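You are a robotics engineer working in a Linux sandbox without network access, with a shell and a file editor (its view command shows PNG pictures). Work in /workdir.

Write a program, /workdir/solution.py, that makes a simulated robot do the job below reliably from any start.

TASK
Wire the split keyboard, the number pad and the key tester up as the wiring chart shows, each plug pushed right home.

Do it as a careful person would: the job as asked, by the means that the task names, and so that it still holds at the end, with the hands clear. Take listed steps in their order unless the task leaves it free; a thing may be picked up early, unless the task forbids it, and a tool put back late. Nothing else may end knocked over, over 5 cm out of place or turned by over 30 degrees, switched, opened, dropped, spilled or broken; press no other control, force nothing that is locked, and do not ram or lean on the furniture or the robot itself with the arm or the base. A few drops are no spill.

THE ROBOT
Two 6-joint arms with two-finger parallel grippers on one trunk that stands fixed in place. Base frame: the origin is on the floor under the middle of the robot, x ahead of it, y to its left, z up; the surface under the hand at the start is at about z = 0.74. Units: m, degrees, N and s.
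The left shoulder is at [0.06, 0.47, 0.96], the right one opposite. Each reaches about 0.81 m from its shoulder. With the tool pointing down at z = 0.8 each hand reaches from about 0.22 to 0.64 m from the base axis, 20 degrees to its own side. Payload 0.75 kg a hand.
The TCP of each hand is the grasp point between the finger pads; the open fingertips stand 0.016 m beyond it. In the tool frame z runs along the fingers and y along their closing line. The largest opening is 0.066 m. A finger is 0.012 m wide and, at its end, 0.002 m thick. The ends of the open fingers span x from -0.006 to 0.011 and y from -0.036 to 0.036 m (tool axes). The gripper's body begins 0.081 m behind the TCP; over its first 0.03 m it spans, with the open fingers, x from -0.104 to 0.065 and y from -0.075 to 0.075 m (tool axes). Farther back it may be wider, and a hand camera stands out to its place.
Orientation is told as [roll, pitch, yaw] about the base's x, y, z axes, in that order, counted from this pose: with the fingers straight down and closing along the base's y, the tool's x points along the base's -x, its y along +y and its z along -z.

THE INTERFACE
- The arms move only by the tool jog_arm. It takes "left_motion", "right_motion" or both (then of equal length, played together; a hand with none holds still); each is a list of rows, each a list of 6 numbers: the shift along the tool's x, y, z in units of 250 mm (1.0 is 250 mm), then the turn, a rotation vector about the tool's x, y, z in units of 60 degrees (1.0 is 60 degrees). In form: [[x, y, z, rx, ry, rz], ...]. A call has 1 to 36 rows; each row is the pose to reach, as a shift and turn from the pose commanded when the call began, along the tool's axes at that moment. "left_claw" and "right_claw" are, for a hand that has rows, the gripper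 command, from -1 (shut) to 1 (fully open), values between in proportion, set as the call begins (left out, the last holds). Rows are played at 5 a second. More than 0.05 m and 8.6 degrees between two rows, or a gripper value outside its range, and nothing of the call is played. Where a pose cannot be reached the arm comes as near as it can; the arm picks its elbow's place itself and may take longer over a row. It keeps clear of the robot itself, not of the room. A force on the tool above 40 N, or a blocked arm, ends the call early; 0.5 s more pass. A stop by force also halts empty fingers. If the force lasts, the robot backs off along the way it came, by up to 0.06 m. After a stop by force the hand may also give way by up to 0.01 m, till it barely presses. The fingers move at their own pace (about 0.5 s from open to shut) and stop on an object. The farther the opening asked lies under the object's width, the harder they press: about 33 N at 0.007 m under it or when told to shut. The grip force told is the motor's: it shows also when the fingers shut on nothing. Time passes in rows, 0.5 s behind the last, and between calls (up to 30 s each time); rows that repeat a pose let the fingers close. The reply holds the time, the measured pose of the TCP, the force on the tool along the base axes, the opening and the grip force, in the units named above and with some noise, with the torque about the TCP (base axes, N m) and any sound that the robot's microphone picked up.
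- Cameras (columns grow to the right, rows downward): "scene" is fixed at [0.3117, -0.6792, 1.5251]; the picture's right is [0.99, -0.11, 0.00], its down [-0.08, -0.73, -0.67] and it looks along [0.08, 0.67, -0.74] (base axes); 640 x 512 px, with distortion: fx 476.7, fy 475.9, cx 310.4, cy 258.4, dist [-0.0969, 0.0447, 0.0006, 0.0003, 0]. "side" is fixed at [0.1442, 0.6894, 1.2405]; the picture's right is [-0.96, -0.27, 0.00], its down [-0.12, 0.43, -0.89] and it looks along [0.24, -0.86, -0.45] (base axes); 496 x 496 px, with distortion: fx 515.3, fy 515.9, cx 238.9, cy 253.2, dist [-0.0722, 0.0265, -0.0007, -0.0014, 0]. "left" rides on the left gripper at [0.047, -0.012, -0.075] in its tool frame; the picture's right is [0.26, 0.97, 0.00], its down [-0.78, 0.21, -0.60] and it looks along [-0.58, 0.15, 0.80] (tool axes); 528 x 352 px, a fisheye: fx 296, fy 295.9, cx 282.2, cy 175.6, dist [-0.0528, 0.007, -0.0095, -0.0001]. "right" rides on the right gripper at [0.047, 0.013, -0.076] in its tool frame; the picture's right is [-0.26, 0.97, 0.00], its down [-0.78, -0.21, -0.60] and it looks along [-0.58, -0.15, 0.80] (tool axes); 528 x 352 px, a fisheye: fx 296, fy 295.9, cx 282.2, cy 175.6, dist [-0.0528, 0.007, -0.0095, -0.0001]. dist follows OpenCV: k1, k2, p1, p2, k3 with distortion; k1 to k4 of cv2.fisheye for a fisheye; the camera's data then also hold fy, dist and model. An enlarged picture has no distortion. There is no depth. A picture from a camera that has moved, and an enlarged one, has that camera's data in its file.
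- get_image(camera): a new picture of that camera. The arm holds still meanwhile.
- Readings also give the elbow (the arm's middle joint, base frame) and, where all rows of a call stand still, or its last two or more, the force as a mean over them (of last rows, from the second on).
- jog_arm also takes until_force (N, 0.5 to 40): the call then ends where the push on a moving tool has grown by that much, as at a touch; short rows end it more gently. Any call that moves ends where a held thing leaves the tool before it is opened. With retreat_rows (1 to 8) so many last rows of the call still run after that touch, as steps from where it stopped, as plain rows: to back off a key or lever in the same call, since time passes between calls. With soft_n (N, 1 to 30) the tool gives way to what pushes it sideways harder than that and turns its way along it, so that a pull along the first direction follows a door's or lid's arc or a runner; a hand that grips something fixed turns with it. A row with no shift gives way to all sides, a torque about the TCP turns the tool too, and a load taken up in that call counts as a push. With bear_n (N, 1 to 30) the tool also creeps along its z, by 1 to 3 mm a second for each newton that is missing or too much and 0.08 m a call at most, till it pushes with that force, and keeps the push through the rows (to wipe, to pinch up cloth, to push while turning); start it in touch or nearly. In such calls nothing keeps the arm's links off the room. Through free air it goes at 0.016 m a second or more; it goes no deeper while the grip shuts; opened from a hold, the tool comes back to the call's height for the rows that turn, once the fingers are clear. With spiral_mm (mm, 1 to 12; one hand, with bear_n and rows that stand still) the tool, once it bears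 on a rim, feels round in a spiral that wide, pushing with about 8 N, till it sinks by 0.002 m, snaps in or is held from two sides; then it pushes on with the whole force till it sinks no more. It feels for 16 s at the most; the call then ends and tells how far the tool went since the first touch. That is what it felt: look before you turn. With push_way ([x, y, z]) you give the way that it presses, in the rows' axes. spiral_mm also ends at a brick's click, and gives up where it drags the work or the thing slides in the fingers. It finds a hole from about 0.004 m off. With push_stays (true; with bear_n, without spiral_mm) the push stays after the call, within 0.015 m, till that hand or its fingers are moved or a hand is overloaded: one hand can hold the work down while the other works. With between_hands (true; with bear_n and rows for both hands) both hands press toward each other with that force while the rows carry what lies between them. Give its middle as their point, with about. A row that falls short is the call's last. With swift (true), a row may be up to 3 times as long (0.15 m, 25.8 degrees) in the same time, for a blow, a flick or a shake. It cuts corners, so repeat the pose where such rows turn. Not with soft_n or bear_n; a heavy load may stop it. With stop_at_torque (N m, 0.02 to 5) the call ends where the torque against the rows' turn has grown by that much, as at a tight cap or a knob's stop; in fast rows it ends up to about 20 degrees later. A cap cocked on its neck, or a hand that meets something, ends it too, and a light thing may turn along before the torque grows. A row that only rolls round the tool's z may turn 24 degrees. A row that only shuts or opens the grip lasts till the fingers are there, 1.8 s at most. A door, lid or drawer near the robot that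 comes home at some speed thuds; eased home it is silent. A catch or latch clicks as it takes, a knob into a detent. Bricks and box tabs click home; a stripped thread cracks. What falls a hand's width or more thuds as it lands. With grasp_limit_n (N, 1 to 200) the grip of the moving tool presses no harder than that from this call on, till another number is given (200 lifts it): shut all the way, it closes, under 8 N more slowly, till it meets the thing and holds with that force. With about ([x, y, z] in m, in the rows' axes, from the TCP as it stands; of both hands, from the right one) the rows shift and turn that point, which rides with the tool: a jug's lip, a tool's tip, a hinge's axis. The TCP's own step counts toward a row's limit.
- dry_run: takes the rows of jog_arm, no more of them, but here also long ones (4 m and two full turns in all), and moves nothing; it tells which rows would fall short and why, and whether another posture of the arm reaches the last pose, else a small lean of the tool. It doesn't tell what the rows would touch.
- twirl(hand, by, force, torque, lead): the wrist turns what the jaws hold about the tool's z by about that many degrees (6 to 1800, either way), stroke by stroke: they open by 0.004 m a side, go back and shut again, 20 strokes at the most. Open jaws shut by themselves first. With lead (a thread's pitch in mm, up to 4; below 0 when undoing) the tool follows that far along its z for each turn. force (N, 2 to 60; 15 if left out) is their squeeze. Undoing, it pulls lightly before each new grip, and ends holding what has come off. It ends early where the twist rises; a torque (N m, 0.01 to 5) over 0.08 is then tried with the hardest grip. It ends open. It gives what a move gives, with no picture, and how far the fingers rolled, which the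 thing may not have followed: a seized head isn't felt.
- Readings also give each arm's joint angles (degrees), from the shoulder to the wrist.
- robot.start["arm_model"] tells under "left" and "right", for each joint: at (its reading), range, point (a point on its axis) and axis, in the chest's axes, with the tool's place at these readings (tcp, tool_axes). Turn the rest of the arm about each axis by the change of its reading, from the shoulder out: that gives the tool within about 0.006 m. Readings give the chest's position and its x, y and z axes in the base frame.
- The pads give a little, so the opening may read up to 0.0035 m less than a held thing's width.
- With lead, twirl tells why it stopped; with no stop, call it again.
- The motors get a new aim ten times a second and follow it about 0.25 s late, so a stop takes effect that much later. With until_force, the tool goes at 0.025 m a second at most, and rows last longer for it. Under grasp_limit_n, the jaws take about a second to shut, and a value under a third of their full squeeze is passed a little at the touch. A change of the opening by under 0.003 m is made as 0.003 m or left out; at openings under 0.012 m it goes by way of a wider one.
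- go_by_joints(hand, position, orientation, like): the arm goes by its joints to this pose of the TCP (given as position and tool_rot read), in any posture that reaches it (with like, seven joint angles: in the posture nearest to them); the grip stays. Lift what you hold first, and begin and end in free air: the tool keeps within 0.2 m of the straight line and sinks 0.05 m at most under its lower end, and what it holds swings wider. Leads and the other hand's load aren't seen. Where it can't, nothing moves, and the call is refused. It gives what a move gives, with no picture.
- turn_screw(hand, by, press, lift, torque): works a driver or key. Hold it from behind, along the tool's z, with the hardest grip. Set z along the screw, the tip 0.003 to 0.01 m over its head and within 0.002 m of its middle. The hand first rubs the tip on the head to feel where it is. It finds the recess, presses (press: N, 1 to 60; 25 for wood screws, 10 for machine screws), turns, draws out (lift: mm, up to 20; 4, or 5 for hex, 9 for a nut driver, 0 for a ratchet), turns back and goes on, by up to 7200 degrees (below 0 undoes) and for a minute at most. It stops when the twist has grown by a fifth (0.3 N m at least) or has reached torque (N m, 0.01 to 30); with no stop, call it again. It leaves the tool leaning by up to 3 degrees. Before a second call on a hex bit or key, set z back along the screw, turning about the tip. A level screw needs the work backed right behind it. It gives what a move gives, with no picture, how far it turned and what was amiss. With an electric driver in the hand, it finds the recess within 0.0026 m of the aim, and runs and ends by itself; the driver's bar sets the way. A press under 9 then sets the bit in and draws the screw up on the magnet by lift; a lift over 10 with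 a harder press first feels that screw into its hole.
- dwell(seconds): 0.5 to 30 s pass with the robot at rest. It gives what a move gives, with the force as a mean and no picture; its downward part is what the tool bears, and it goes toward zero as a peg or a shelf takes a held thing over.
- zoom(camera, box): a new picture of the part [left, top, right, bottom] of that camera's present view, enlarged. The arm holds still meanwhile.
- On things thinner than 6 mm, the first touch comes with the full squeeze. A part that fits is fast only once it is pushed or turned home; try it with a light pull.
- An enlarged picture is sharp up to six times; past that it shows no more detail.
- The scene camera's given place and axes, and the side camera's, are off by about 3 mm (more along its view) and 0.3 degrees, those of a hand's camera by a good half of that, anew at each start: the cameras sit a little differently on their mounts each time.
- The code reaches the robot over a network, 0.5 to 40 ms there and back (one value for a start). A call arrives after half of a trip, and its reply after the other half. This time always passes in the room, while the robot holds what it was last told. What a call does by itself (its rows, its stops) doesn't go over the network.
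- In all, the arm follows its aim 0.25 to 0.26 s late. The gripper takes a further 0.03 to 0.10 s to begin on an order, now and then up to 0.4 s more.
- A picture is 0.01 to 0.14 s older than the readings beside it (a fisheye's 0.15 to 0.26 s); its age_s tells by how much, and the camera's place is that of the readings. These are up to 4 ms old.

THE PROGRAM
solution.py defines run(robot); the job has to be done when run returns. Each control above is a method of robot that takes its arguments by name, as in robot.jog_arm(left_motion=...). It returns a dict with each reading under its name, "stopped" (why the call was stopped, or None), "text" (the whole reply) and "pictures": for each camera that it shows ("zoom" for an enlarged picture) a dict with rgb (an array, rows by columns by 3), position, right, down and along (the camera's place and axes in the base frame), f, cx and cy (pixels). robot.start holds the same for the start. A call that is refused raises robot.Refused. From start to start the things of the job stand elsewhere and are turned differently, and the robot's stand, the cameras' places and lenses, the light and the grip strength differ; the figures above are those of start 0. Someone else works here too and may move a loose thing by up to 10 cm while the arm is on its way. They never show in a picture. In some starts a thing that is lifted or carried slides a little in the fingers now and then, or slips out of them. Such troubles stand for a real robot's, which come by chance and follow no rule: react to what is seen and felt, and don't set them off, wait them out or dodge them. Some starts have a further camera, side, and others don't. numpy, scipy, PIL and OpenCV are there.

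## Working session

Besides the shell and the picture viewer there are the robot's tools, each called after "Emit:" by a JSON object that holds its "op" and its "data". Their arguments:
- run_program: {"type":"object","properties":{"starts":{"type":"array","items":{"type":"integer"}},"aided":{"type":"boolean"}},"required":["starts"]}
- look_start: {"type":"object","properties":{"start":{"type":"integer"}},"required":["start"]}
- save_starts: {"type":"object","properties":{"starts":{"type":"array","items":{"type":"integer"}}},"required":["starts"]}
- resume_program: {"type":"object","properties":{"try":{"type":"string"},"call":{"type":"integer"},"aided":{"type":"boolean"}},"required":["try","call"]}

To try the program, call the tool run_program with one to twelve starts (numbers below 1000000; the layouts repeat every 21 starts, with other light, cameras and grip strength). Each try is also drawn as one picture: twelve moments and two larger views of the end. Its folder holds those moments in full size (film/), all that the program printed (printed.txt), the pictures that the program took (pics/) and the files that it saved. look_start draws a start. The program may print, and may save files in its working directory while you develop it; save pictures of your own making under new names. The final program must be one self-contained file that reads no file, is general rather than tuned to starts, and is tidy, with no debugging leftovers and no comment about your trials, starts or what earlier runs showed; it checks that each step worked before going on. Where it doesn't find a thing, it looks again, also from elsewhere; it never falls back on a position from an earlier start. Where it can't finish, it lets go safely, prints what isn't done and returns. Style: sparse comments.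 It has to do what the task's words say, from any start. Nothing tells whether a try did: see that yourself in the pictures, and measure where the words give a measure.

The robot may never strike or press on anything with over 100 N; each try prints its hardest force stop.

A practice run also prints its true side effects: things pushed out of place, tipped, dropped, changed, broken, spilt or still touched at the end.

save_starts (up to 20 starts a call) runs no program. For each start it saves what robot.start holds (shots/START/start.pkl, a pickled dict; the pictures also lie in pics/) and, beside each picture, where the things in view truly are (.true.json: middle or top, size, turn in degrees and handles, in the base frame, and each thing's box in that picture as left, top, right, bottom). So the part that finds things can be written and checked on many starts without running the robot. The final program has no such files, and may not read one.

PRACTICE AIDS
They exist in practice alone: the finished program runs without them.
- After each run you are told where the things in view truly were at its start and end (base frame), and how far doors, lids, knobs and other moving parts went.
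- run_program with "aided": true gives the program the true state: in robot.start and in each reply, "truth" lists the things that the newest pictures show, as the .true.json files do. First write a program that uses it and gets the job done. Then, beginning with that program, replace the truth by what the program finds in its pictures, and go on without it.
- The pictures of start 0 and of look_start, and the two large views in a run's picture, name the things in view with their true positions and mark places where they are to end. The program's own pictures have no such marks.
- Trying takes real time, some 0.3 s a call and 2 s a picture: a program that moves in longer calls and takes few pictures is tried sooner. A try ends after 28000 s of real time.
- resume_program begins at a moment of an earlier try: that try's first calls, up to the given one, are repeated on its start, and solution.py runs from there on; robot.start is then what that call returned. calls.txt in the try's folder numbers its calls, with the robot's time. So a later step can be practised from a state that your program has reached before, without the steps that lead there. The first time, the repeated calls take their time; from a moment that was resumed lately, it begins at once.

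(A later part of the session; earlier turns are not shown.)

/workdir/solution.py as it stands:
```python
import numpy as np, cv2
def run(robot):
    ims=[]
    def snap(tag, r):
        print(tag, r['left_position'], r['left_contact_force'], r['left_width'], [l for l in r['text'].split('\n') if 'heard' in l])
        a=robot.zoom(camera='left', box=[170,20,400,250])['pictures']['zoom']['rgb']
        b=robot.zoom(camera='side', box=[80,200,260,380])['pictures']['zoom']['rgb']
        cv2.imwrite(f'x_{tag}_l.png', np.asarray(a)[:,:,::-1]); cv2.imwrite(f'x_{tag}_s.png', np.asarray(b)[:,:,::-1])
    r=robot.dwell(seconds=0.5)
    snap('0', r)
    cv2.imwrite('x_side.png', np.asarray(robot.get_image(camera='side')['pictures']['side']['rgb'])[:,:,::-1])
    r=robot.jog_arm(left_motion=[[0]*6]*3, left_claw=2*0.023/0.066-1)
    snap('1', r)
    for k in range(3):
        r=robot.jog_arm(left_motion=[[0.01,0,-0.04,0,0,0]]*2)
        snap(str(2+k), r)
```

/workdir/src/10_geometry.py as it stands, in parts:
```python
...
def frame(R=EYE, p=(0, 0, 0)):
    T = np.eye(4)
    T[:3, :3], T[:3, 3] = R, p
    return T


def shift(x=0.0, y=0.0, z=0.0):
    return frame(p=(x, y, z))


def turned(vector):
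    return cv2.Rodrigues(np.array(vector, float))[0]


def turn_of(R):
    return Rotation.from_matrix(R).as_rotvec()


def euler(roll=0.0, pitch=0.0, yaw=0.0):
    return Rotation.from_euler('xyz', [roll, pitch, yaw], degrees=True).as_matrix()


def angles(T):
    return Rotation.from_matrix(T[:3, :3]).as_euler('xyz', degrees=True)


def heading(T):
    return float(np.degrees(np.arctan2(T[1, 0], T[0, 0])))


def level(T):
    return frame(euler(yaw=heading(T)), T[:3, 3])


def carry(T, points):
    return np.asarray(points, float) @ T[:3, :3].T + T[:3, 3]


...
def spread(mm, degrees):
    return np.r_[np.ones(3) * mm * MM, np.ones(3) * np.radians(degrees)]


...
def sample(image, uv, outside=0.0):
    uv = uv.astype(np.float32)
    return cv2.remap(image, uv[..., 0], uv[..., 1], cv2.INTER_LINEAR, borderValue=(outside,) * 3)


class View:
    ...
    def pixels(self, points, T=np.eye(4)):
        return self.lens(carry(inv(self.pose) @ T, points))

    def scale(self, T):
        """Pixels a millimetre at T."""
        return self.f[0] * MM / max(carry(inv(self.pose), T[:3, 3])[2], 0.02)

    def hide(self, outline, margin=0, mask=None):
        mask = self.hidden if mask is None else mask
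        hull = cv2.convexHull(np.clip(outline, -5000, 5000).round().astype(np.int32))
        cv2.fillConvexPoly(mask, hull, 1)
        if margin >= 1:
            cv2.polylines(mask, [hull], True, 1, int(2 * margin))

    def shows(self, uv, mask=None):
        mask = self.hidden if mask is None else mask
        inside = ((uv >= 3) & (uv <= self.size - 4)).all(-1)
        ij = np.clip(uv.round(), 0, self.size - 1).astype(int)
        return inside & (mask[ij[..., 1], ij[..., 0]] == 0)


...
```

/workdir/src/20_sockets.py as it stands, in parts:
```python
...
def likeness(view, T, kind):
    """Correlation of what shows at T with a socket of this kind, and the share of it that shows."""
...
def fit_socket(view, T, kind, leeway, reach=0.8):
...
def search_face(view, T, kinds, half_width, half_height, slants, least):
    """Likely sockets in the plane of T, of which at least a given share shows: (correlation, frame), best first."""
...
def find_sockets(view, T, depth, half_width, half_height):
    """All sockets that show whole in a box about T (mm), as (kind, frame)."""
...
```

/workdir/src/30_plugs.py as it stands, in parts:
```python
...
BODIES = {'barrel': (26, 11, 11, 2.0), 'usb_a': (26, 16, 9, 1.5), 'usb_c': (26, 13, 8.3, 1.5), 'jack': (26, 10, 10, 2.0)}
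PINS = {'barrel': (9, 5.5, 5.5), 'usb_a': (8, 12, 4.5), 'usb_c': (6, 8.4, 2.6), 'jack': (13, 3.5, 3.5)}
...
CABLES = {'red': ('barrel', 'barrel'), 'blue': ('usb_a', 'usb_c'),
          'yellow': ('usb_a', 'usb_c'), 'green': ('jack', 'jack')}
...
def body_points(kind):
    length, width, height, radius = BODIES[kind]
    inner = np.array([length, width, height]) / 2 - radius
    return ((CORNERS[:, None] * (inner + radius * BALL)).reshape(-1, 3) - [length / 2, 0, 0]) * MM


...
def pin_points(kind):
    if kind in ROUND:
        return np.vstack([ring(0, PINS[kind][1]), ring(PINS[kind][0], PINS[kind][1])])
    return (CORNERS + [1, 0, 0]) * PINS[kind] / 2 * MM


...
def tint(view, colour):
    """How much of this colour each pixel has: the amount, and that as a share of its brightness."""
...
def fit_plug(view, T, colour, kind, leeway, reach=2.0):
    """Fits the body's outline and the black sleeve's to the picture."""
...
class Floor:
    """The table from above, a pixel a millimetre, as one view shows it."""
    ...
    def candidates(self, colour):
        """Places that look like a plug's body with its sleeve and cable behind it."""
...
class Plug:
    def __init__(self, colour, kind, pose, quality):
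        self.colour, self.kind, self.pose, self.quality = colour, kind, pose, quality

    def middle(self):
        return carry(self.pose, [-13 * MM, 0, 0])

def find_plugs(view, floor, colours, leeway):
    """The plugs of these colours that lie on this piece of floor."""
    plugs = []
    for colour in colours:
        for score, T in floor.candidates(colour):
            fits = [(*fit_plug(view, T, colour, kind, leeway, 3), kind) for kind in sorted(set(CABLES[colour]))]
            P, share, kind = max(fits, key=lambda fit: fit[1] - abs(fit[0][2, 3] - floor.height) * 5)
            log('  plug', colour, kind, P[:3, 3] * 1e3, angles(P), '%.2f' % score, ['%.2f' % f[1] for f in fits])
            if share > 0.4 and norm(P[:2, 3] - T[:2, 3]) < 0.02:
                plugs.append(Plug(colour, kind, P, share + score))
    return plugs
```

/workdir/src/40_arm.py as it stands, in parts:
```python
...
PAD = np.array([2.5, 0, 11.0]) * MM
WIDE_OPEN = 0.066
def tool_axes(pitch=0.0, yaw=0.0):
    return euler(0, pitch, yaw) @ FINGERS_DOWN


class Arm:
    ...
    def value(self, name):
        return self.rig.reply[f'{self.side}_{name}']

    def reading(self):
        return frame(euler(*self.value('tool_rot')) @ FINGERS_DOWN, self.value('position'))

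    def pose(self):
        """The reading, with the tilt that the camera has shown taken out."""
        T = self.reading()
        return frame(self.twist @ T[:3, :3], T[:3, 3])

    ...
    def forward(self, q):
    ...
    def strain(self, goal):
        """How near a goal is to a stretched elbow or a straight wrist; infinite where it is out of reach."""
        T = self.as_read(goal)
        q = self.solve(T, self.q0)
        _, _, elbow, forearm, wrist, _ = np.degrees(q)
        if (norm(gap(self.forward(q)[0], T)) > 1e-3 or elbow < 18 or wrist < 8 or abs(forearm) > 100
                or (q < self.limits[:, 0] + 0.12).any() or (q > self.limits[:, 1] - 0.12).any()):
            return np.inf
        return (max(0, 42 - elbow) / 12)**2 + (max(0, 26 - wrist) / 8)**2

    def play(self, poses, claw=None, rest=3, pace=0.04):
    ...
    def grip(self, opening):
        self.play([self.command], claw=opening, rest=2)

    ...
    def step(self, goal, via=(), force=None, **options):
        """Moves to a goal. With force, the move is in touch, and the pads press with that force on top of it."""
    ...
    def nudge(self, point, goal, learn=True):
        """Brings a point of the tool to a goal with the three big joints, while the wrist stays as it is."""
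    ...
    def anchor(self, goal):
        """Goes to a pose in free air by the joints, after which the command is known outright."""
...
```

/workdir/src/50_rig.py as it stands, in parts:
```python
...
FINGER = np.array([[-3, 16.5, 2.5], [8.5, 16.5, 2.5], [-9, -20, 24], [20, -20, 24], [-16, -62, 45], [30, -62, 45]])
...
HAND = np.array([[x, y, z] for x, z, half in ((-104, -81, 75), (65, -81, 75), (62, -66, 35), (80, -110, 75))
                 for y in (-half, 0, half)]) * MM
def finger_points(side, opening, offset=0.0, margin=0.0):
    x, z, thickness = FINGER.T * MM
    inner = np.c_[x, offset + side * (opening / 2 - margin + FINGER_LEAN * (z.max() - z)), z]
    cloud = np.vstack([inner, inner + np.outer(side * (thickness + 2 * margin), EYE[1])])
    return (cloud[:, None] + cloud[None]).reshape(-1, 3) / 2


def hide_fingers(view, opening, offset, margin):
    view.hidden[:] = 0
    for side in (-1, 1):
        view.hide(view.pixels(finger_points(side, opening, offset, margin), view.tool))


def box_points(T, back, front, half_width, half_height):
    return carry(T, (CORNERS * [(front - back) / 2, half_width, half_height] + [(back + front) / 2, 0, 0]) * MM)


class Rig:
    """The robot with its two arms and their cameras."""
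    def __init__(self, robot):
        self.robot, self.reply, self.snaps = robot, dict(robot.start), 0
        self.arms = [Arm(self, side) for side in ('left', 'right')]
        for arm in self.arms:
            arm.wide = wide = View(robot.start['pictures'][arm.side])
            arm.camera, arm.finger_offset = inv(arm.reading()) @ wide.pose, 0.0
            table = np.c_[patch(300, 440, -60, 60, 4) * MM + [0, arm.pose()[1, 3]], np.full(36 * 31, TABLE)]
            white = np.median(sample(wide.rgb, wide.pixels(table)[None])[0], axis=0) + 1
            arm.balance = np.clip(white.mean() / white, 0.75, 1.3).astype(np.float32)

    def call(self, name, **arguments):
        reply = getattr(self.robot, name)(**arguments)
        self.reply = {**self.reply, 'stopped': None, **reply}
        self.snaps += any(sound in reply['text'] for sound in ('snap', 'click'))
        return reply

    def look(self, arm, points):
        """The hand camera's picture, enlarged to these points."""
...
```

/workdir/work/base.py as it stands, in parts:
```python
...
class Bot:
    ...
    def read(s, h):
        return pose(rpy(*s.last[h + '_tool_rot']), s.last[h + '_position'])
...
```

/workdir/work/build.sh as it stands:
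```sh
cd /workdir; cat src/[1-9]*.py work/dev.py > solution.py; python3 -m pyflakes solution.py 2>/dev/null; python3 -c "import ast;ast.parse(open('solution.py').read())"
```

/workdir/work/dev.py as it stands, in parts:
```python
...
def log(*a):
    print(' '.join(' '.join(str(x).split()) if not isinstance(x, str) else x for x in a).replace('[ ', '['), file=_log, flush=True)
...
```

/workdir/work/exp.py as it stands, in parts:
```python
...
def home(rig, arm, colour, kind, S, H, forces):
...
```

```bash
cd /workdir && cp -r src work/src_013 && python3 - <<'EOF'
p='src/30_plugs.py'; s=open(p).read()
a=s.index('def find_plugs')
s=s[:a]+'''def find_plugs(view, floor, wanted, leeway):
    """The plugs of the wanted (colour, kind) that may lie on this piece of floor."""
    plugs = []
    for colour in sorted({colour for colour, _ in wanted}):
        for score, T in floor.candidates(colour):
            for kind in sorted({kind for other, kind in wanted if other == colour}):
                P, share = fit_plug(view, T, colour, kind, leeway, 3)
                log('  plug', colour, kind, P[:3, 3] * 1e3, angles(P), '%.2f %.2f' % (score, share)) if share + score > 1.5 else 0
                if share > 0.35 and norm(P[:2, 3] - T[:2, 3]) < 0.02:
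                    plugs.append(Plug(colour, kind, P, share + score - 8 * abs(P[2, 3] - floor.height)))
    return plugs


def find_strands(plug, sightings):
    """Points about a plug, in its level frame, where all of the (view, pose) sightings allow another cable."""
    grid = np.stack(np.meshgrid(np.arange(-66, 22, 1.5), np.arange(-15, 15.1, 1.5), np.arange(-3, 27, 1.5)), -1) * MM
    grid = grid.reshape(len(grid), -1, 3)
    strands = np.zeros(grid.shape[:2], bool)
    for colour in CABLES:
        allowed, shown = True, False
        for view, P in sightings:
            own = view.hidden.copy()
            view.hide(view.pixels(body_points(plug.kind), P), 1.5 * view.scale(P), own)
            uv = view.pixels(grid, level(P))
            hit = sample(tint(view, colour)[1], uv) > 0.25
            allowed &= hit | ~view.shows(uv)
            shown |= hit & view.shows(uv, own if colour == plug.colour else None)
        cord = (grid[..., 0] < -0.031) & (grid[..., 2] < 0.01) & (np.abs(grid[..., 1]) < -0.5 * grid[..., 0] - 0.012)
        strands |= allowed & shown & ~(cord & (colour == plug.colour))
    return grid[strands]
'''
s=s.replace('''        self.colour, self.kind, self.pose, self.quality = colour, kind, pose, quality
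''','''        self.colour, self.kind, self.pose, self.quality = colour, kind, pose, quality
        self.sort, self.in_hand = (colour, kind), None
''')
open(p,'w').write(s)

p='src/40_arm.py'; s=open(p).read()
s=s.replace('''        _, _, elbow, forearm, wrist, _ = np.degrees(q)
        if (norm(gap(self.forward(q)[0], T)) > 1e-3 or elbow < 18 or wrist < 8 or abs(forearm) > 100
                or (q < self.limits[:, 0] + 0.12).any() or (q > self.limits[:, 1] - 0.12).any()):
            return np.inf
        return (max(0, 42 - elbow) / 12)**2 + (max(0, 26 - wrist) / 8)**2
''','''        _, _, elbow, forearm, wrist, _ = np.degrees(q)
        room = np.degrees(np.minimum(q - self.limits[:, 0], self.limits[:, 1] - q)).min()
        if norm(gap(self.forward(q)[0], T)) > 1e-3 or room < 2.5 or elbow < 18 or wrist < 8 or abs(forearm) > 100:
            return np.inf
        return (max(0, 42 - elbow) / 12)**2 + (max(0, 26 - wrist) / 8)**2 + (max(0, 8 - room) / 3)**2
''').replace('How near a goal is to a stretched elbow or a straight wrist;',"How near a goal is to a stretched elbow, a straight wrist or a joint's end;")
open(p,'w').write(s)

p='src/50_rig.py'; s=open(p).read()
s=s.replace("self.robot, self.reply, self.snaps = robot, dict(robot.start), 0","self.robot, self.reply, self.snaps, self.pops = robot, dict(robot.start), 0, 0")
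s=s.replace('''        self.snaps += any(sound in reply['text'] for sound in ('snap', 'click'))
''','''        heard = ' '.join(line for line in reply['text'].splitlines() if line.startswith('heard'))
        self.snaps += 'snap' in heard or 'click' in heard
        self.pops += 'pop' in heard
''')
open(p,'w').write(s)
EOF
cat > src/60_job.py <<'EOF'


# The row of devices from left to right: half width, height, and the sockets' labels, kinds and places (mm).
DEVICES = {'power pack': (30, 66, [('OUT', 'barrel', 0)]),
           'key tester': (65, 55, [('POWER', 'barrel', 42), ('USB 1', 'usb_a', 0), ('USB 2', 'usb_a', -42)]),
           'number pad': (44, 41, [('USB', 'usb_c', 0)]),
           'main half': (65, 41, [('USB', 'usb_c', 35), ('LINK', 'jack', -40)]),
           'second half': (65, 41, [('LINK', 'jack', 40)])}
CHART = {'power pack OUT': 'red', 'key tester POWER': 'red', 'key tester USB 1': 'blue', 'main half USB': 'blue',
         'key tester USB 2': 'yellow', 'number pad USB': 'yellow', 'main half LINK': 'green', 'second half LINK': 'green'}
PITCHES = range(0, -41, -4)
NO_FORCE = np.zeros(3)
CARRY_HEIGHT = TABLE + 0.048
EMPTY, STARTED, HOME = range(3)


class Setback(Exception):
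    """A step did not work; the hand lets go and the job is planned anew."""


class Socket:
    def __init__(self, device, label, kind, offset):
        self.device, self.name, self.kind, self.offset = device, f'{device} {label}', kind, offset * MM
        self.colour, self.pin = CHART[self.name], PINS[kind][0] * MM
        self.sort = (self.colour, kind)
        self.pose, self.state, self.shortfall, self.tries, self.pushes = None, EMPTY, 0.0, 0, 0

    def face(self):
        """The middle of the device's front, at the table."""
        return self.pose @ shift(0, -self.offset, -SOCKET_HEIGHTS[self.kind])


def grasp_of(kind, pitch, flipped=False, clearance=1.2 * MM):
    """The tool in a plug's frame, with the fingertips so far above the plug's underside."""
    R = tool_axes(pitch, 180 * flipped)
    back = 13.5 + (0 if flipped else 0.35 * max(0, pitch + 12))
    tips = np.c_[FINGER[:2, 0], [0, 0], FINGER[:2, 1]] * MM
    drop = ((PAD - tips) @ R.T)[:, 2].max()
    return frame(R, np.array([-back * MM, 0, drop - BODIES[kind][2] / 2 * MM + clearance]) - R @ PAD)


def landing(grasp, opening, strands):
    """Where along a plug the fingers can come down with the least of other cables between or under them."""
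    def caught(offset):
        x, y, z = carry(inv(shift(offset) @ grasp), strands).T / MM
        edges = [np.interp(-z, -FINGER[k::2, 1], FINGER[k::2, 0]) for k in (0, 1)]
        return ((x > edges[0] - 2) & (x < edges[1] + 2) & (np.abs(y) < opening / 2 / MM + 1.5)).sum()

    return min(np.arange(-30, 13, 6) * MM, key=lambda offset: caught(offset) + abs(offset) / MM)


def distance_to(point, corners):
    corners = np.array(corners)[:, :2]
    line = corners[:-1] + np.linspace(0, 1, 20)[:, None, None] * np.diff(corners, axis=0)
    return norm(line - point[:2], axis=-1).min()


def best_order(hindrance, first_cost):
    """The job to begin with, where hindrance[i, j] is the cost of doing i before j."""
    count = len(first_cost)
    least = {0: 0.0}
    for jobs in range(1, 2**count):
        members = [i for i in range(count) if jobs >> i & 1]
        costs = [hindrance[i, members].sum() + least[jobs - 2**i] for i in members]
        least[jobs] = min(costs)
    return int(np.argmin(np.add(costs, first_cost)))


class Wiring:
    def __init__(self, robot):
        self.rig = Rig(robot)
        self.arms, self.look = self.rig.arms, self.rig.look
        self.sockets = [Socket(device, *entry) for device, (_, _, entries) in DEVICES.items() for entry in entries]
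        self.surveyed, self.squared, self.rounds, self.pops = False, set(), 0, 0
        self.loose, self.clutter, self.held, self.pinched = [], np.zeros((0, 2)), None, set()

    def having(self, *states):
        return [socket for socket in self.sockets if socket.state in states]

    # Getting about

    def rise(self, arm, height=TABLE + 0.09):
        T = arm.pose()
        if T[2, 3] < height - 0.02:
            arm.step(shift(-0.004, 0, height - T[2, 3]) @ T, force=NO_FORCE, rest=0)

    def travel(self, arm, goal):
        """Takes an empty hand to a goal, over the top of the cables."""
        for other in self.arms:
            if other is not arm:
                self.park(other)
        self.rise(arm)
        if not arm.anchored:
            arm.anchor(shift(z=0.03) @ arm.reading())
        here, via = arm.pose(), []
        if norm(here[:2, 3] - goal[:2, 3]) > 0.03:
            via = [shift(z=max(0.01, TABLE + 0.075 - goal[2, 3])) @ goal]
        if not arm.step(goal, via, claw=WIDE_OPEN):
            raise Setback('the hand was stopped on its way')

    def park(self, arm):
        goal = frame(tool_axes(5), [0.32, arm.sign * 0.36, TABLE + 0.26])
        if norm(arm.pose()[:3, 3] - goal[:3, 3]) > 0.04:
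            self.rise(arm)
            arm.step(goal, claw=WIDE_OPEN, rest=1)

    def easiest(self, goal_at, pitches=PITCHES):
        """The arm and the pitch that reach goal_at(pitch) best."""
        cost, k, pitch = min((arm.strain(goal_at(pitch)) + ((pitch + 16) / 12)**2, k, pitch)
                             for k, arm in enumerate(self.arms) for pitch in pitches)
        if cost == np.inf:
            raise Setback('a place is out of reach')
        return self.arms[k], pitch

    def hits_devices(self, tool, opening):
        points = carry(tool, np.vstack([HAND, finger_points(-1, opening), finger_points(1, opening)]))
        for socket in self.sockets:
            half_width, height, _ = DEVICES[socket.device]
            x, y, z = carry(inv(socket.face()), points).T / MM
            if ((x > -1.5) & (np.abs(y) < half_width + 8) & (z < height + 8)).any():
                return True
        return False

    # Sockets

    def sockets_in(self, arm, view, T, depth, half_width, half_height):
        """The empty sockets about T. They stand upright, which tells the hand's true tilt."""
        found = find_sockets(view, T, depth, half_width, half_height)
        if found:
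            weight = 1 if view.scale(T) > 4 else 0.6
            tilt = np.mean([turn_of(level(S)[:3, :3] @ S[:3, :3].T) for _, S in found], 0)
            arm.twist = turned(weight * tilt) @ arm.twist
        found = [(kind, level(arm.pose() @ inv(view.tool) @ S)) for kind, S in found]
        log('  sockets', *['%s %s %.1f' % (k, S[:3, 3] * 1e3, heading(S)) for k, S in found], angles(arm.twist))
        return found

    def survey(self):
        """Looks along the row till every empty socket is found."""
        found, wanted = [], self.having(EMPTY)
        for x, z, first in ((0.36, 0.83, 0.37), (0.39, 0.82, 0.41), (0.33, 0.83, 0.39), (0.27, 0.83, 0.45)):
            for arm in self.arms:
                for y in arm.sign * np.arange(first, 0, -0.085):
                    self.travel(arm, frame(tool_axes(-8), [x, y, z]))
                    T = shift(x + 0.15, y, TABLE + 0.021)
                    view = self.look(arm, box_points(T, -56, 56, 78, 27))
                    for kind, S in self.sockets_in(arm, view, T, 56, 68, 22):
                        found = [(k, other) for k, other in found if norm(other[:2, 3] - S[:2, 3]) > 0.026] + [(kind, S)]
            found.sort(key=lambda item: -item[1][1, 3])
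            if [kind for kind, _ in found] == [socket.kind for socket in wanted]:
                for socket, (_, S) in zip(wanted, found):
                    if socket.pose is not None:
                        self.move_device(socket, S)
                    socket.pose = S
                self.surveyed = True
                return
        raise Setback('not all sockets were found')

    def viewpoint(self, socket, pitch, ahead=0.0, aside=0.0, up=0.0):
        R = tool_axes(pitch, heading(socket.pose))
        height = 0.05 - SOCKET_HEIGHTS[socket.kind] + up
        return frame(R, carry(socket.pose, [ahead - 0.035, aside, height]) - R @ PAD)

    def move_device(self, socket, S):
        """Takes S as the socket's pose, and its neighbours along."""
        if socket.pose[0, 3] - S[0, 3] > 0.014 or abs(heading(S)) > 5:
            self.squared.discard(socket.device)
        change = S @ inv(socket.pose)
        for other in self.sockets:
            if other.device == socket.device:
                other.pose = level(change @ other.pose)

    def see_empty(self, arm, view, socket):
        for kind, S in self.sockets_in(arm, view, socket.pose, 14, 22, 14):
            if kind == socket.kind and abs(S[1, 3] - socket.pose[1, 3]) < 0.021:
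                self.move_device(socket, S)
                return True
        return False

    def locate(self, arm, socket, pitch):
        """Measures an empty socket from near by, with the hand that will work on it."""
        for offset in ((0, 0, 0), (0, 0.018, 0.012), (0.015, -0.018, 0.025), (0.02, 0, 0.005)):
            self.travel(arm, self.viewpoint(socket, pitch, *offset))
            if self.see_empty(arm, self.look(arm, box_points(socket.pose, -12, 12, 32, 19)), socket):
                return
        if self.examine(socket) is None:
            self.surveyed = False
        raise Setback(f'{socket.name} is not as it was')

    def square(self, socket):
        """Slides a device back against the rail, which then holds it against the plugs."""
        corner = np.array([FINGER[0, 0], 0, FINGER[0, 1]]) * MM

        def tool_at(pitch, x):
            R, face = tool_axes(pitch), socket.face()
            return frame(R, [x, face[1, 3], face[2, 3] + 0.019] - R @ corner)

        arm, pitch = self.easiest(lambda pitch: tool_at(pitch, socket.face()[0, 3] + 0.015), range(-12, -41, -4))
        self.locate(arm, socket, pitch)
        x = socket.face()[0, 3]
        arm.step(tool_at(pitch, x - 0.016), [shift(z=0.03) @ tool_at(pitch, x - 0.016)], claw=0.038)
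        arm.step(tool_at(pitch, x - 0.008))
        force, x = 0, carry(arm.pose(), corner)[0]
        for _ in range(50):
            pushed = arm.step(tool_at(pitch, x + 0.005), force=force * EYE[0], rest=2)
            before, x = x, carry(arm.pose(), corner)[0]
            log('  square', force, carry(arm.pose(), corner) * 1e3, np.array(arm.value('contact_force')))
            if not pushed or (force >= 17 and x - before < 0.0015):
                break
            force += 3.5 * (x - before < 0.002 and force < 17)
        arm.step(tool_at(pitch, x - 0.02), [arm.pose()], force=NO_FORCE, rest=0)
        self.move_device(socket, shift(x, *socket.face()[1:3, 3]) @ inv(socket.face()) @ socket.pose)
        self.locate(arm, socket, pitch)
        self.squared.add(socket.device)

    def examine(self, socket):
        """Looks whether a socket is empty or its plug home or standing out; None where nothing could be told."""
        arm, pitch = self.easiest(lambda pitch: self.viewpoint(socket, pitch, 0.018), range(-12, -41, -4))
        for aside, up in ((0, 0), (0.015, 0.015), (-0.015, 0.015), (0, 0.03)):
            self.travel(arm, self.viewpoint(socket, pitch, 0.018, aside, up))
            view = self.look(arm, box_points(socket.pose, -45, 6, 22, 12))
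            shortfall = self.measure_shortfall(view, socket)
            if shortfall is not None:
                socket.shortfall, socket.state = shortfall, HOME if shortfall < 1.3 * MM else STARTED
                return socket.state
            if self.see_empty(arm, view, socket):
                socket.state = EMPTY
                return EMPTY
        return None

    def measure_shortfall(self, view, socket):
        """How far the plug in a socket stands out from being home; None where no plug shows in it."""
        place = socket.pose[:3, 3]
        floor = Floor(view, place[:2] - [0.07, 0.035], place[:2] + [0.012, 0.035], place[2])
        starts = [frame(socket.pose[:3, :3], T[:3, 3]) for _, T in floor.candidates(socket.colour)] + [socket.pose]
        P, share = max((fit_plug(view, T, *socket.sort, spread(5, 3), 3) for T in starts), key=lambda fit: fit[1])
        if share < 0.45:
            return None
        hidden = view.hidden.copy()
        for cloud in (body_points(socket.kind), pin_points(socket.kind) * [0.2, 1, 1]):
            view.hide(view.pixels(cloud, P), 0.4 * view.scale(P))
        fits = [fit_socket(view, P @ shift(x), None, spread(2, 1), 1.2) for x in np.arange(0, socket.pin, 2 * MM)]
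        S, plate = max(fits, key=lambda fit: fit[1] + likeness(view, fit[0], socket.kind)[0])
        match, view.hidden = likeness(view, S, socket.kind)[0], hidden
        front, eye = carry(inv(S), [P[:3, 3], view.pose[:3, 3]])
        on_axis = front + (eye - front) * front[2] / (front[2] - eye[2])
        log('  check', socket.name, '%.2f %.2f %.2f' % (share, plate, match), front * 1e3, on_axis * 1e3)
        if plate < 0.6 or match < 0.6 or abs(front[2]) > 4 * MM or abs(on_axis[1]) > 2 * MM:
            return None
        socket.pose = frame(socket.pose[:3, :3], S[:3, 3])
        return -on_axis[0]

    # Loose plugs

    def plugs_in(self, view, low, high, wanted, leeway, height=TABLE + 5 * MM):
        floor = Floor(view, low, high, height)
        plugs = find_plugs(view, floor, wanted, leeway)
        for socket in self.having(HOME):
            spot = view.pixels([-13 * MM, 0, 0], socket.pose)
            plugs = [plug for plug in plugs if plug.colour != socket.colour
                     or norm(view.pixels(plug.middle()) - spot) > 24 * view.scale(socket.pose)]
        return floor, plugs

    def sweep(self):
        """Looks over the table for the plugs that are still loose."""
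        wanted = [socket.sort for socket in self.having(EMPTY)]
        known = np.array([plug.middle()[1] for plug in self.loose if plug.sort in wanted] or [0.4])
        front = max(socket.pose[0, 3] for socket in self.sockets)
        rows = sorted(np.arange(0.36, -0.37, -0.18), key=lambda y: np.abs(known - y).min() > 0.11)
        seen, self.clutter = [], np.zeros((0, 2))
        for y, x, height in [(y, 0.32, 0.26) for y in rows] + [(y, 0.35, 0.19) for y in np.arange(0.45, -0.46, -0.18)]:
            arm = self.arms[int(y < 0)]
            self.travel(arm, frame(tool_axes(5), [x, y + 0.02 * (self.rounds % 3 - 1), TABLE + height]))
            view = self.look(arm, box_points(shift(front, y, TABLE), 250 - front / MM, 0, 115, 0))
            floor, plugs = self.plugs_in(view, (0.21, y - 0.14), (front + 0.008, y + 0.14), wanted,
                                         spread([6, 6, 4], [3, 3, 12]))
            self.clutter = np.vstack([self.clutter, floor.points[floor.coloured][::5]])
            seen += plugs
            self.loose = []
            for plug in sorted(seen, key=lambda plug: -plug.quality):
                same = [other for other in self.loose if other.colour == plug.colour]
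                if (sum(other.kind == plug.kind for other in same) < wanted.count(plug.sort)
                        and all(norm(other.middle() - plug.middle()) > 0.018 for other in same)):
                    self.loose.append(plug)
            if sum(plug.quality > 2.05 for plug in self.loose) == len(wanted):
                break

    def refind(self, arm, plug, radius, leeway):
        middle = plug.middle()
        view = self.look(arm, box_points(shift(*middle), -radius - 8, radius, radius, 0))
        reach = (radius + 30) * MM
        _, plugs = self.plugs_in(view, middle[:2] - reach, middle[:2] + reach, [plug.sort], leeway, middle[2])
        plugs = [other for other in plugs if norm(other.middle() - middle) < radius * MM]
        if not plugs:
            raise Setback(f'the {plug.colour} plug is not where it was')
        plug.pose = max(plugs, key=lambda other: other.quality - 10 * norm(other.middle() - middle)).pose
        return view, plug.pose

    def grasp(self, arm, plug, pitch, flipped=False):
        """Closes the fingers on a plug. They come down where no other cable runs and slide along to it."""
        width = BODIES[plug.kind][1] * MM
        opening = width + 0.009
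        grasp = grasp_of(plug.kind, pitch, flipped, 4.3 * MM if plug.sort in self.pinched else 1.2 * MM)
        self.travel(arm, shift(y=arm.sign * 0.04) @ level(plug.pose) @ grasp @ shift(z=-0.08))
        far = self.refind(arm, plug, 42, spread([6, 6, 8], [4, 4, 12]))
        for _ in range(3):
            before = level(plug.pose)
            arm.step(shift(z=0.028) @ before @ grasp, [shift(z=0.045) @ before @ grasp], claw=width + 0.03)
            near = self.refind(arm, plug, 24, spread([6, 6, 6], [5, 5, 12]))
            if (np.abs(gap(before, level(plug.pose))) < spread(8, 6)).all():
                break
        strands = find_strands(plug, [far, near])
        offset = landing(grasp, opening, strands)
        log('  strands', len(strands), offset * 1e3)
        goal, start = level(plug.pose) @ grasp, level(plug.pose) @ shift(offset) @ grasp
        if self.hits_devices(start, opening):
            start = goal
        arm.step(shift(z=0.024) @ start, claw=opening)
        for up in (0.014, 0.006):
            arm.nudge(PAD, carry(start, PAD) + up * UP, learn=up > 0.01)
        if start is not goal and abs(offset) > MM:
            for part in np.linspace(0, 1, 2 + int(abs(offset) / 0.012)):
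                arm.nudge(PAD, carry(start + part * (goal - start), PAD) + 1.5 * MM * UP, learn=False)
        arm.nudge(PAD, carry(goal, PAD), learn=False)
        miss = carry(arm.pose(), PAD) - carry(goal, PAD)
        log('  down', miss * 1e3, np.array(arm.value('contact_force')))
        if miss[2] > 1.2 * MM:
            arm.nudge(PAD, carry(goal, PAD) + (miss[2] + 0.8 * MM) * UP, learn=False)
        arm.grip(0)
        log('  grip', '%.1f' % (arm.value('width') * 1e3), arm.value('grip_force'))
        self.held = arm, plug, pitch, flipped
        plug.in_hand = inv(arm.pose()) @ plug.pose
        plug.in_hand[1, 3] = arm.finger_offset
        excess = arm.value('width') - width + 1.2 * MM
        if abs(excess) > 1.6 * MM:
            self.pinched = self.pinched | {plug.sort} if excess > 0 else self.pinched - {plug.sort}
            self.let_go(arm)
            raise Setback(f'the {plug.colour} plug was not gripped cleanly')
        return offset < -MM

    def pick(self, arm, plug, pitch, flipped=False):
        from_under = self.grasp(arm, plug, pitch, flipped)
        via = [shift(*plug.pose[:3, 0] * -0.025 + 0.004 * UP) @ arm.pose()] if from_under else []
        start = via[0] if via else arm.pose()
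        arm.step(shift(-0.008, 0, max(0.02, CARRY_HEIGHT - plug.pose[2, 3])) @ start, via, force=NO_FORCE, pace=0.015)

    def sight(self, arm, plug, socket=None, search=7):
        """Measures the plug in the fingers, and the socket through the gap between them."""
        if arm.value('width') < 0.005:
            self.let_go(arm)
            raise Setback(f'the {plug.colour} plug slipped out')
        H = plug.in_hand
        points = box_points(arm.pose() @ H, -34, PINS[plug.kind][0], 8, 5)
        view = self.look(arm, np.vstack([points, box_points(socket.pose, 0, 0, 8, 9)]) if socket else points)
        yaw = 180 * (H[0, 0] > 0)
        flat = frame(FINGERS_DOWN @ euler(0, np.degrees(np.arctan2(H[2, 0], abs(H[0, 0]))), yaw), H[:3, 3])
        pivot, fits = shift(*carry(inv(flat), PAD)), []
        for x, z, tilt in ((0, 0, 0), (0, 0, -12), (0, 0, 12), (4, 0, 0), (-4, 0, 0), (0, -4, 0), (4, 0, -12),
                           (-4, 0, 12), (0, 0, -24), (0, 0, 24), (8, 0, 0), (-8, 0, 0)):
            start = view.tool @ flat @ pivot @ frame(euler(0, tilt), [x * MM, 0, z * MM]) @ inv(pivot)
            fits.append(fit_plug(view, start, *plug.sort, spread(3, [1, 8, 1]), 2.5))
            if fits[-1][1] > 0.72:
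                break
        P, share = max(fits, key=lambda fit: fit[1])
        log('  hand', (inv(view.tool) @ P)[:3, 3] * 1e3, angles(FINGERS_DOWN @ (inv(view.tool) @ P)[:3, :3]), '%.2f' % share, len(fits))
        if share < 0.4:
            raise Setback(f'the {plug.colour} plug does not sit in the fingers')
        plug.in_hand = H = inv(view.tool) @ P
        arm.finger_offset = float(np.clip(H[1, 3], -0.003, 0.003))
        if not socket:
            return False
        hide_fingers(view, arm.value('width'), arm.finger_offset, 0.4 * MM)
        for cloud in (body_points(plug.kind), pin_points(plug.kind)):
            view.hide(view.pixels(cloud, P), 0.5 * view.scale(P))
        for score, S in search_face(view, socket.pose, [socket.kind], search, search, (0,), 0.2)[:2]:
            S, share = fit_socket(view, S, socket.kind, spread(2.5, [0.5, 0.3, 1.5]), 1.0)
            log('  sock', (inv(socket.pose) @ S)[:3, 3] * 1e3, '%.2f %.2f' % (score, share), np.array(likeness(view, S, socket.kind)) * 100, 'TIP', carry(inv(S) @ P, [socket.pin, 0, 0]) * 1e3, angles(inv(S) @ P))
            if share > 0.7 and score > 0.6:
                socket.pose = S
                return True
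        return False

    def lay_down(self, arm, plug, spot):
        """Sets the held plug down on the table, where spot is its pose, and lets go."""
        tool = spot @ inv(plug.in_hand)
        lifted = shift(z=max(0, CARRY_HEIGHT - spot[2, 3]))
        arm.step(shift(z=0.003) @ tool, [lifted @ tool], force=NO_FORCE, pace=0.02)
        plug.pose = spot
        self.let_go(arm)

    def let_go(self, arm):
        arm.grip(min(arm.value('width') + 0.011, WIDE_OPEN))
        self.held = None
        arm.step(shift(-0.003, 0, 0.035) @ arm.pose(), force=NO_FORCE, rest=0, pace=0.015)

    # Plugging in

    def tip(self, arm, plug, socket):
        """The pin's tip in the socket's frame."""
        return carry(inv(socket.pose) @ arm.pose() @ plug.in_hand, [socket.pin, 0, 0])

    def tool_for(self, plug, socket, depth):
        return socket.pose @ shift(depth - socket.pin) @ inv(plug.in_hand)

    def check_hold(self, arm, plug, socket):
        tool = self.tool_for(plug, socket, socket.pin)
        lowest = carry(tool, HAND)[:, 2].min() - socket.face()[2, 3]
        if arm.strain(tool) == np.inf or self.hits_devices(tool, arm.value('width')) or lowest < 0.008:
            raise Setback(f'the {plug.colour} plug sits badly in the fingers')

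    def line_up(self, arm, plug, socket):
        self.check_hold(arm, plug, socket)
        arm.step(self.tool_for(plug, socket, -0.013))
        if not self.sight(arm, plug, socket):
            raise Setback(f'{socket.name} does not show past the plug')
        arm.step(self.tool_for(plug, socket, -0.009))
        for depth in (-6.5, -4.5, -3.5, -3, -2.5, -2.5):
            arm.nudge(carry(plug.in_hand, [socket.pin, 0, 0]), carry(socket.pose, [depth * MM, 0, 0]), learn=depth < -4)
            if depth in (-6.5, -3.5):
                self.sight(arm, plug, socket, 3)
            tip = self.tip(arm, plug, socket)
            log('  glide', depth, tip * 1e3)
            if depth > -5 and np.abs(tip[1:]).max() < 0.6 * MM:
                break
        arm.nudge(carry(plug.in_hand, [socket.pin, 0, 0]), carry(socket.pose, [1.0 * MM, 0, 0]), learn=False)

    def press(self, arm, plug, socket):
        """Pushes straight in, ever harder, till the plug snaps home. False where the pin has missed."""
        snaps = self.rig.snaps
        for force in (3, 7, 11, 15, 18, 21, 24, 27, 30):
            tip = self.tip(arm, plug, socket)
            if tip[0] < 3 * MM and self.sight(arm, plug, socket, 3):
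                tip = self.tip(arm, plug, socket)
            log('  press', force, tip * 1e3, np.array(arm.value('contact_force')))
            if tip[0] < 1 * MM and (force > 21 or np.abs(tip[1:]).max() > 2.8 * MM):
                break
            arm.step(self.tool_for(plug, socket, tip[0] + 1.5 * MM), force=force * socket.pose[:3, 0])
            if self.rig.snaps > snaps:
                break
        log('  pressed', force, self.tip(arm, plug, socket) * 1e3, self.rig.snaps - snaps)
        depth = self.tip(arm, plug, socket)[0]
        arm.step(arm.pose(), force=NO_FORCE, rest=1)
        return self.rig.snaps > snaps or depth > socket.pin - 1.5 * MM

    def insert(self, arm, plug, socket):
        self.sight(arm, plug)
        self.check_hold(arm, plug, socket)
        before = self.tool_for(plug, socket, -0.022)
        above = shift(-0.008, 0, CARRY_HEIGHT - TABLE - SOCKET_HEIGHTS[socket.kind]) @ before
        if not arm.step(before, [above], pace=0.025):
            raise Setback('the hand was stopped on its way')
        self.sight(arm, plug, socket, 10)
        for _ in range(4):
            self.line_up(arm, plug, socket)
            if self.press(arm, plug, socket):
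                return self.let_go(arm)
            arm.step(shift(*socket.pose[:3, 0] * -0.014) @ arm.pose(), force=NO_FORCE)
            self.sight(arm, plug, socket)
        raise Setback(f'the plug did not go into {socket.name}')

    def push_again(self, socket):
        """Takes hold of a plug that stands out of its socket and pushes it home."""
        log('JOB again', socket.name, socket.shortfall * 1e3)
        socket.pushes += 1
        _, arm, pitch = min(self.ways(socket), key=lambda way: way[0])
        plug = Plug(*socket.sort, socket.pose @ shift(-socket.shortfall), 3)
        self.grasp(arm, plug, pitch)
        self.held = None
        try:
            self.sight(arm, plug)
            socket.pose = level(arm.pose() @ plug.in_hand) @ shift(socket.shortfall)
            self.press(arm, plug, socket)
        finally:
            self.let_go(arm)
            self.examine(socket)

    # Planning

    def hold_cost(self, arm, pose, kind, pitch, flipped=False):
        tool = level(pose) @ grasp_of(kind, pitch, flipped)
        if self.hits_devices(tool, BODIES[kind][1] * MM + 0.009):
            return np.inf
        return arm.strain(tool) + 0.3 * arm.strain(shift(z=0.04) @ tool)

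    def ways(self, socket):
        """The arms and pitches that can push a plug into this socket, as (cost, arm, pitch)."""
        liked = -16 + (0, -6, 5)[socket.tries % 3]
        ways = [(arm.strain(socket.pose @ grasp_of(socket.kind, pitch)) + ((pitch - liked) / 14)**2, arm, pitch)
                for arm in self.arms for pitch in PITCHES]
        ways = [way for way in ways if way[0] < np.inf]
        if not ways:
            raise Setback(f'{socket.name} is out of reach')
        least = min(way[0] for way in ways)
        return [(cost - least, arm, pitch) for cost, arm, pitch in ways]

    def best_way(self, pose, socket, ways):
        return min(((cost + self.hold_cost(arm, pose, socket.kind, pitch), arm, pitch) for cost, arm, pitch in ways),
                   key=lambda way: way[0])

    def blocks(self, pose, socket):
        x, y, _ = carry(inv(socket.pose) @ pose, np.outer([6, -13, -30], EYE[0]) * MM).T
        return SOCKET_HEIGHTS[socket.kind] < 0.02 and ((x > -0.058) & (np.abs(y) < 0.02)).any()

    def free_spot(self, arm, plug, pitch, flipped, socket=None):
        """A clear place to lay a plug down; with a socket, one from which it can be plugged in there."""
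        front = min(other.pose[0, 3] for other in self.sockets)
        ways = self.ways(socket) if socket else None
        here, spots = plug.middle(), []
        for x in front - np.array([0.045, 0.07, 0.095, 0.12]):
            for y in here[1] + np.arange(-0.2, 0.201, 0.02):
                for yaw in (0, -40, 40) if abs(heading(plug.pose)) < 90 else np.sign(heading(plug.pose)) * np.array([40, 80, 120]):
                    spot = frame(euler(yaw=yaw), [x - 0.013, y, TABLE + BODIES[plug.kind][2] / 2 * MM]) @ shift(0.013)
                    crowd = (np.abs(self.clutter - [x - 0.013, y]) < [0.03, 0.022]).all(1).sum()
                    cost = 12 * norm(spot[:2, 3] - here[:2]) + min(crowd / 12, 4) + abs(yaw) / 20
                    spots.append((cost + 4 * any(self.blocks(spot, other) for other in self.having(EMPTY)), spot))
        best = (np.inf, None)
        for cost, spot in sorted(spots, key=lambda item: item[0]):
            if cost < best[0] and self.sockets[-1].pose[1, 3] - 0.08 < spot[1, 3] < self.sockets[0].pose[1, 3] + 0.02:
                cost += self.hold_cost(arm, spot, plug.kind, pitch, flipped)
                if cost < best[0] and socket:
                    cost += 2 * min(self.best_way(spot, socket, ways)[0], 8 + 40 * abs(spot[1, 3] - socket.pose[1, 3]))
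                best = min(best, (cost, spot), key=lambda item: item[0])
        return best[1]

    def shift_plug(self, plug, socket=None):
        """Moves a plug to a better place on the table."""
        holds = [(self.hold_cost(arm, plug.pose, plug.kind, pitch, flipped) + ((pitch + 16) / 16)**2 + 3 * flipped,
                  k, pitch, flipped) for k, arm in enumerate(self.arms) for pitch in PITCHES for flipped in (False, True)]
        for cost, k, pitch, flipped in sorted(holds)[:6]:
            spot = self.free_spot(self.arms[k], plug, pitch, flipped, socket) if cost < np.inf else None
            if spot is not None:
                log('SHIFT', plug.colour, k, pitch, flipped, spot[:3, 3] * 1e3, heading(spot))
                self.pick(self.arms[k], plug, pitch, flipped)
                return self.lay_down(self.arms[k], plug, spot)
        raise Setback(f'the {plug.colour} plug lies out of reach')

    def hindrance(self, job, later):
        """What it costs to do a job before another: its cable is laid over the other's plug, or the like."""
        (socket, plug), (other_socket, other) = job, later
        trail = [carry(socket.pose, [-0.055, 0, 0]), *carry(plug.pose, [[-0.055, 0, 0], [-0.11, 0, 0]])]
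        cord = carry(other.pose, [[-0.035, 0, 0], [-0.11, 0, 0]])
        return (4 * max(0, 1 - distance_to(other.middle(), trail) / 0.04) + 6 * self.blocks(other.pose, socket)
                + max(0, 1 - distance_to(carry(other_socket.pose, [-0.04, 0, 0]), trail) / 0.03)
                + 2 * max(0, 1 - distance_to(plug.middle(), cord) / 0.025))

    def next_job(self):
        jobs = []
        for socket in self.having(EMPTY):
            mates = [plug for plug in self.loose if plug.sort == socket.sort and all(plug is not job[1] for job in jobs)]
            twin = next(other for other in self.sockets if other.colour == socket.colour and other is not socket)
            if mates:
                jobs.append((socket, max(mates, key=lambda plug: plug.middle()[1] * (socket.pose - twin.pose)[1, 3])))
        if not jobs:
            raise Setback('no loose plug was found')
        hindrance = np.array([[self.hindrance(job, later) * (job is not later) for later in jobs] for job in jobs])
        return jobs[best_order(hindrance, [2 * socket.tries + 3 * max(0, 2.2 - plug.quality) + 0.02 * rank
                                           for rank, (socket, plug) in enumerate(jobs)])]

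    def plug_next(self):
        self.sweep()
        socket, plug = self.next_job()
        cost, arm, pitch = self.best_way(plug.pose, socket, self.ways(socket))
        blockers = [other for other in self.loose if other is not plug and self.blocks(other.pose, socket)]
        log('JOB', socket.name, plug.pose[:3, 3] * 1e3, angles(plug.pose), '%.2f' % plug.quality, arm.side, pitch, '%.1f' % cost, len(blockers))
        socket.tries += 1
        if blockers or cost > 6 + socket.tries:
            self.shift_plug(*(blockers[:1] or (plug, socket)))
            socket.tries -= 1
            return
        self.locate(arm, socket, pitch)
        if socket.device in self.squared:
            self.pick(arm, plug, pitch)
            snaps = self.rig.snaps
            self.insert(arm, plug, socket)
            self.loose.remove(plug)
            socket.state = HOME if self.rig.snaps > snaps else STARTED
            self.examine(socket)

    def recover(self):
        """Lays down whatever is held."""
        if self.held:
            arm, plug, pitch, flipped = self.held
            plug.pose = arm.pose() @ plug.in_hand
            spot = self.free_spot(arm, plug, pitch, flipped) if plug.pose[2, 3] > TABLE + 0.012 else None
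            if spot is None:
                self.let_go(arm)
            else:
                arm.step(shift(-0.015, 0, 0.015) @ arm.pose(), force=NO_FORCE, rest=0)
                self.lay_down(arm, plug, spot)

    def advance(self):
        """Does the next step; True once every plug has been seen home."""
        if not self.surveyed:
            self.survey()
        for device in DEVICES:
            empty = [socket for socket in self.having(EMPTY) if socket.device == device]
            if empty and device not in self.squared:
                self.square(min(empty, key=lambda socket: abs(socket.offset)))
        started = [socket for socket in self.having(STARTED) if socket.pushes < 3]
        if self.rig.pops > self.pops or not (started or self.having(EMPTY)):
            self.pops = self.rig.pops
            for socket in self.having(STARTED, HOME):
                self.examine(socket)
            return not self.having(EMPTY) and all(socket.pushes >= 3 for socket in self.having(STARTED))
        if started:
            self.push_again(started[0])
        else:
            self.plug_next()
        return False

    def run(self):
        for self.rounds in range(36):
            try:
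                if self.advance():
                    return
            except Setback as setback:
                log('SETBACK', setback)
                self.recover()


def run(robot):
    wiring = Wiring(robot)
    try:
        wiring.run()
    except robot.Refused as problem:
        print('Stopped:', problem)
    for arm in wiring.arms:
        wiring.park(arm)
    for socket in wiring.having(EMPTY, STARTED):
        print(f'Not done: the {socket.colour} plug is not home in {socket.name}.')
EOF
sh work/build.sh
```

```text
(no output)
```

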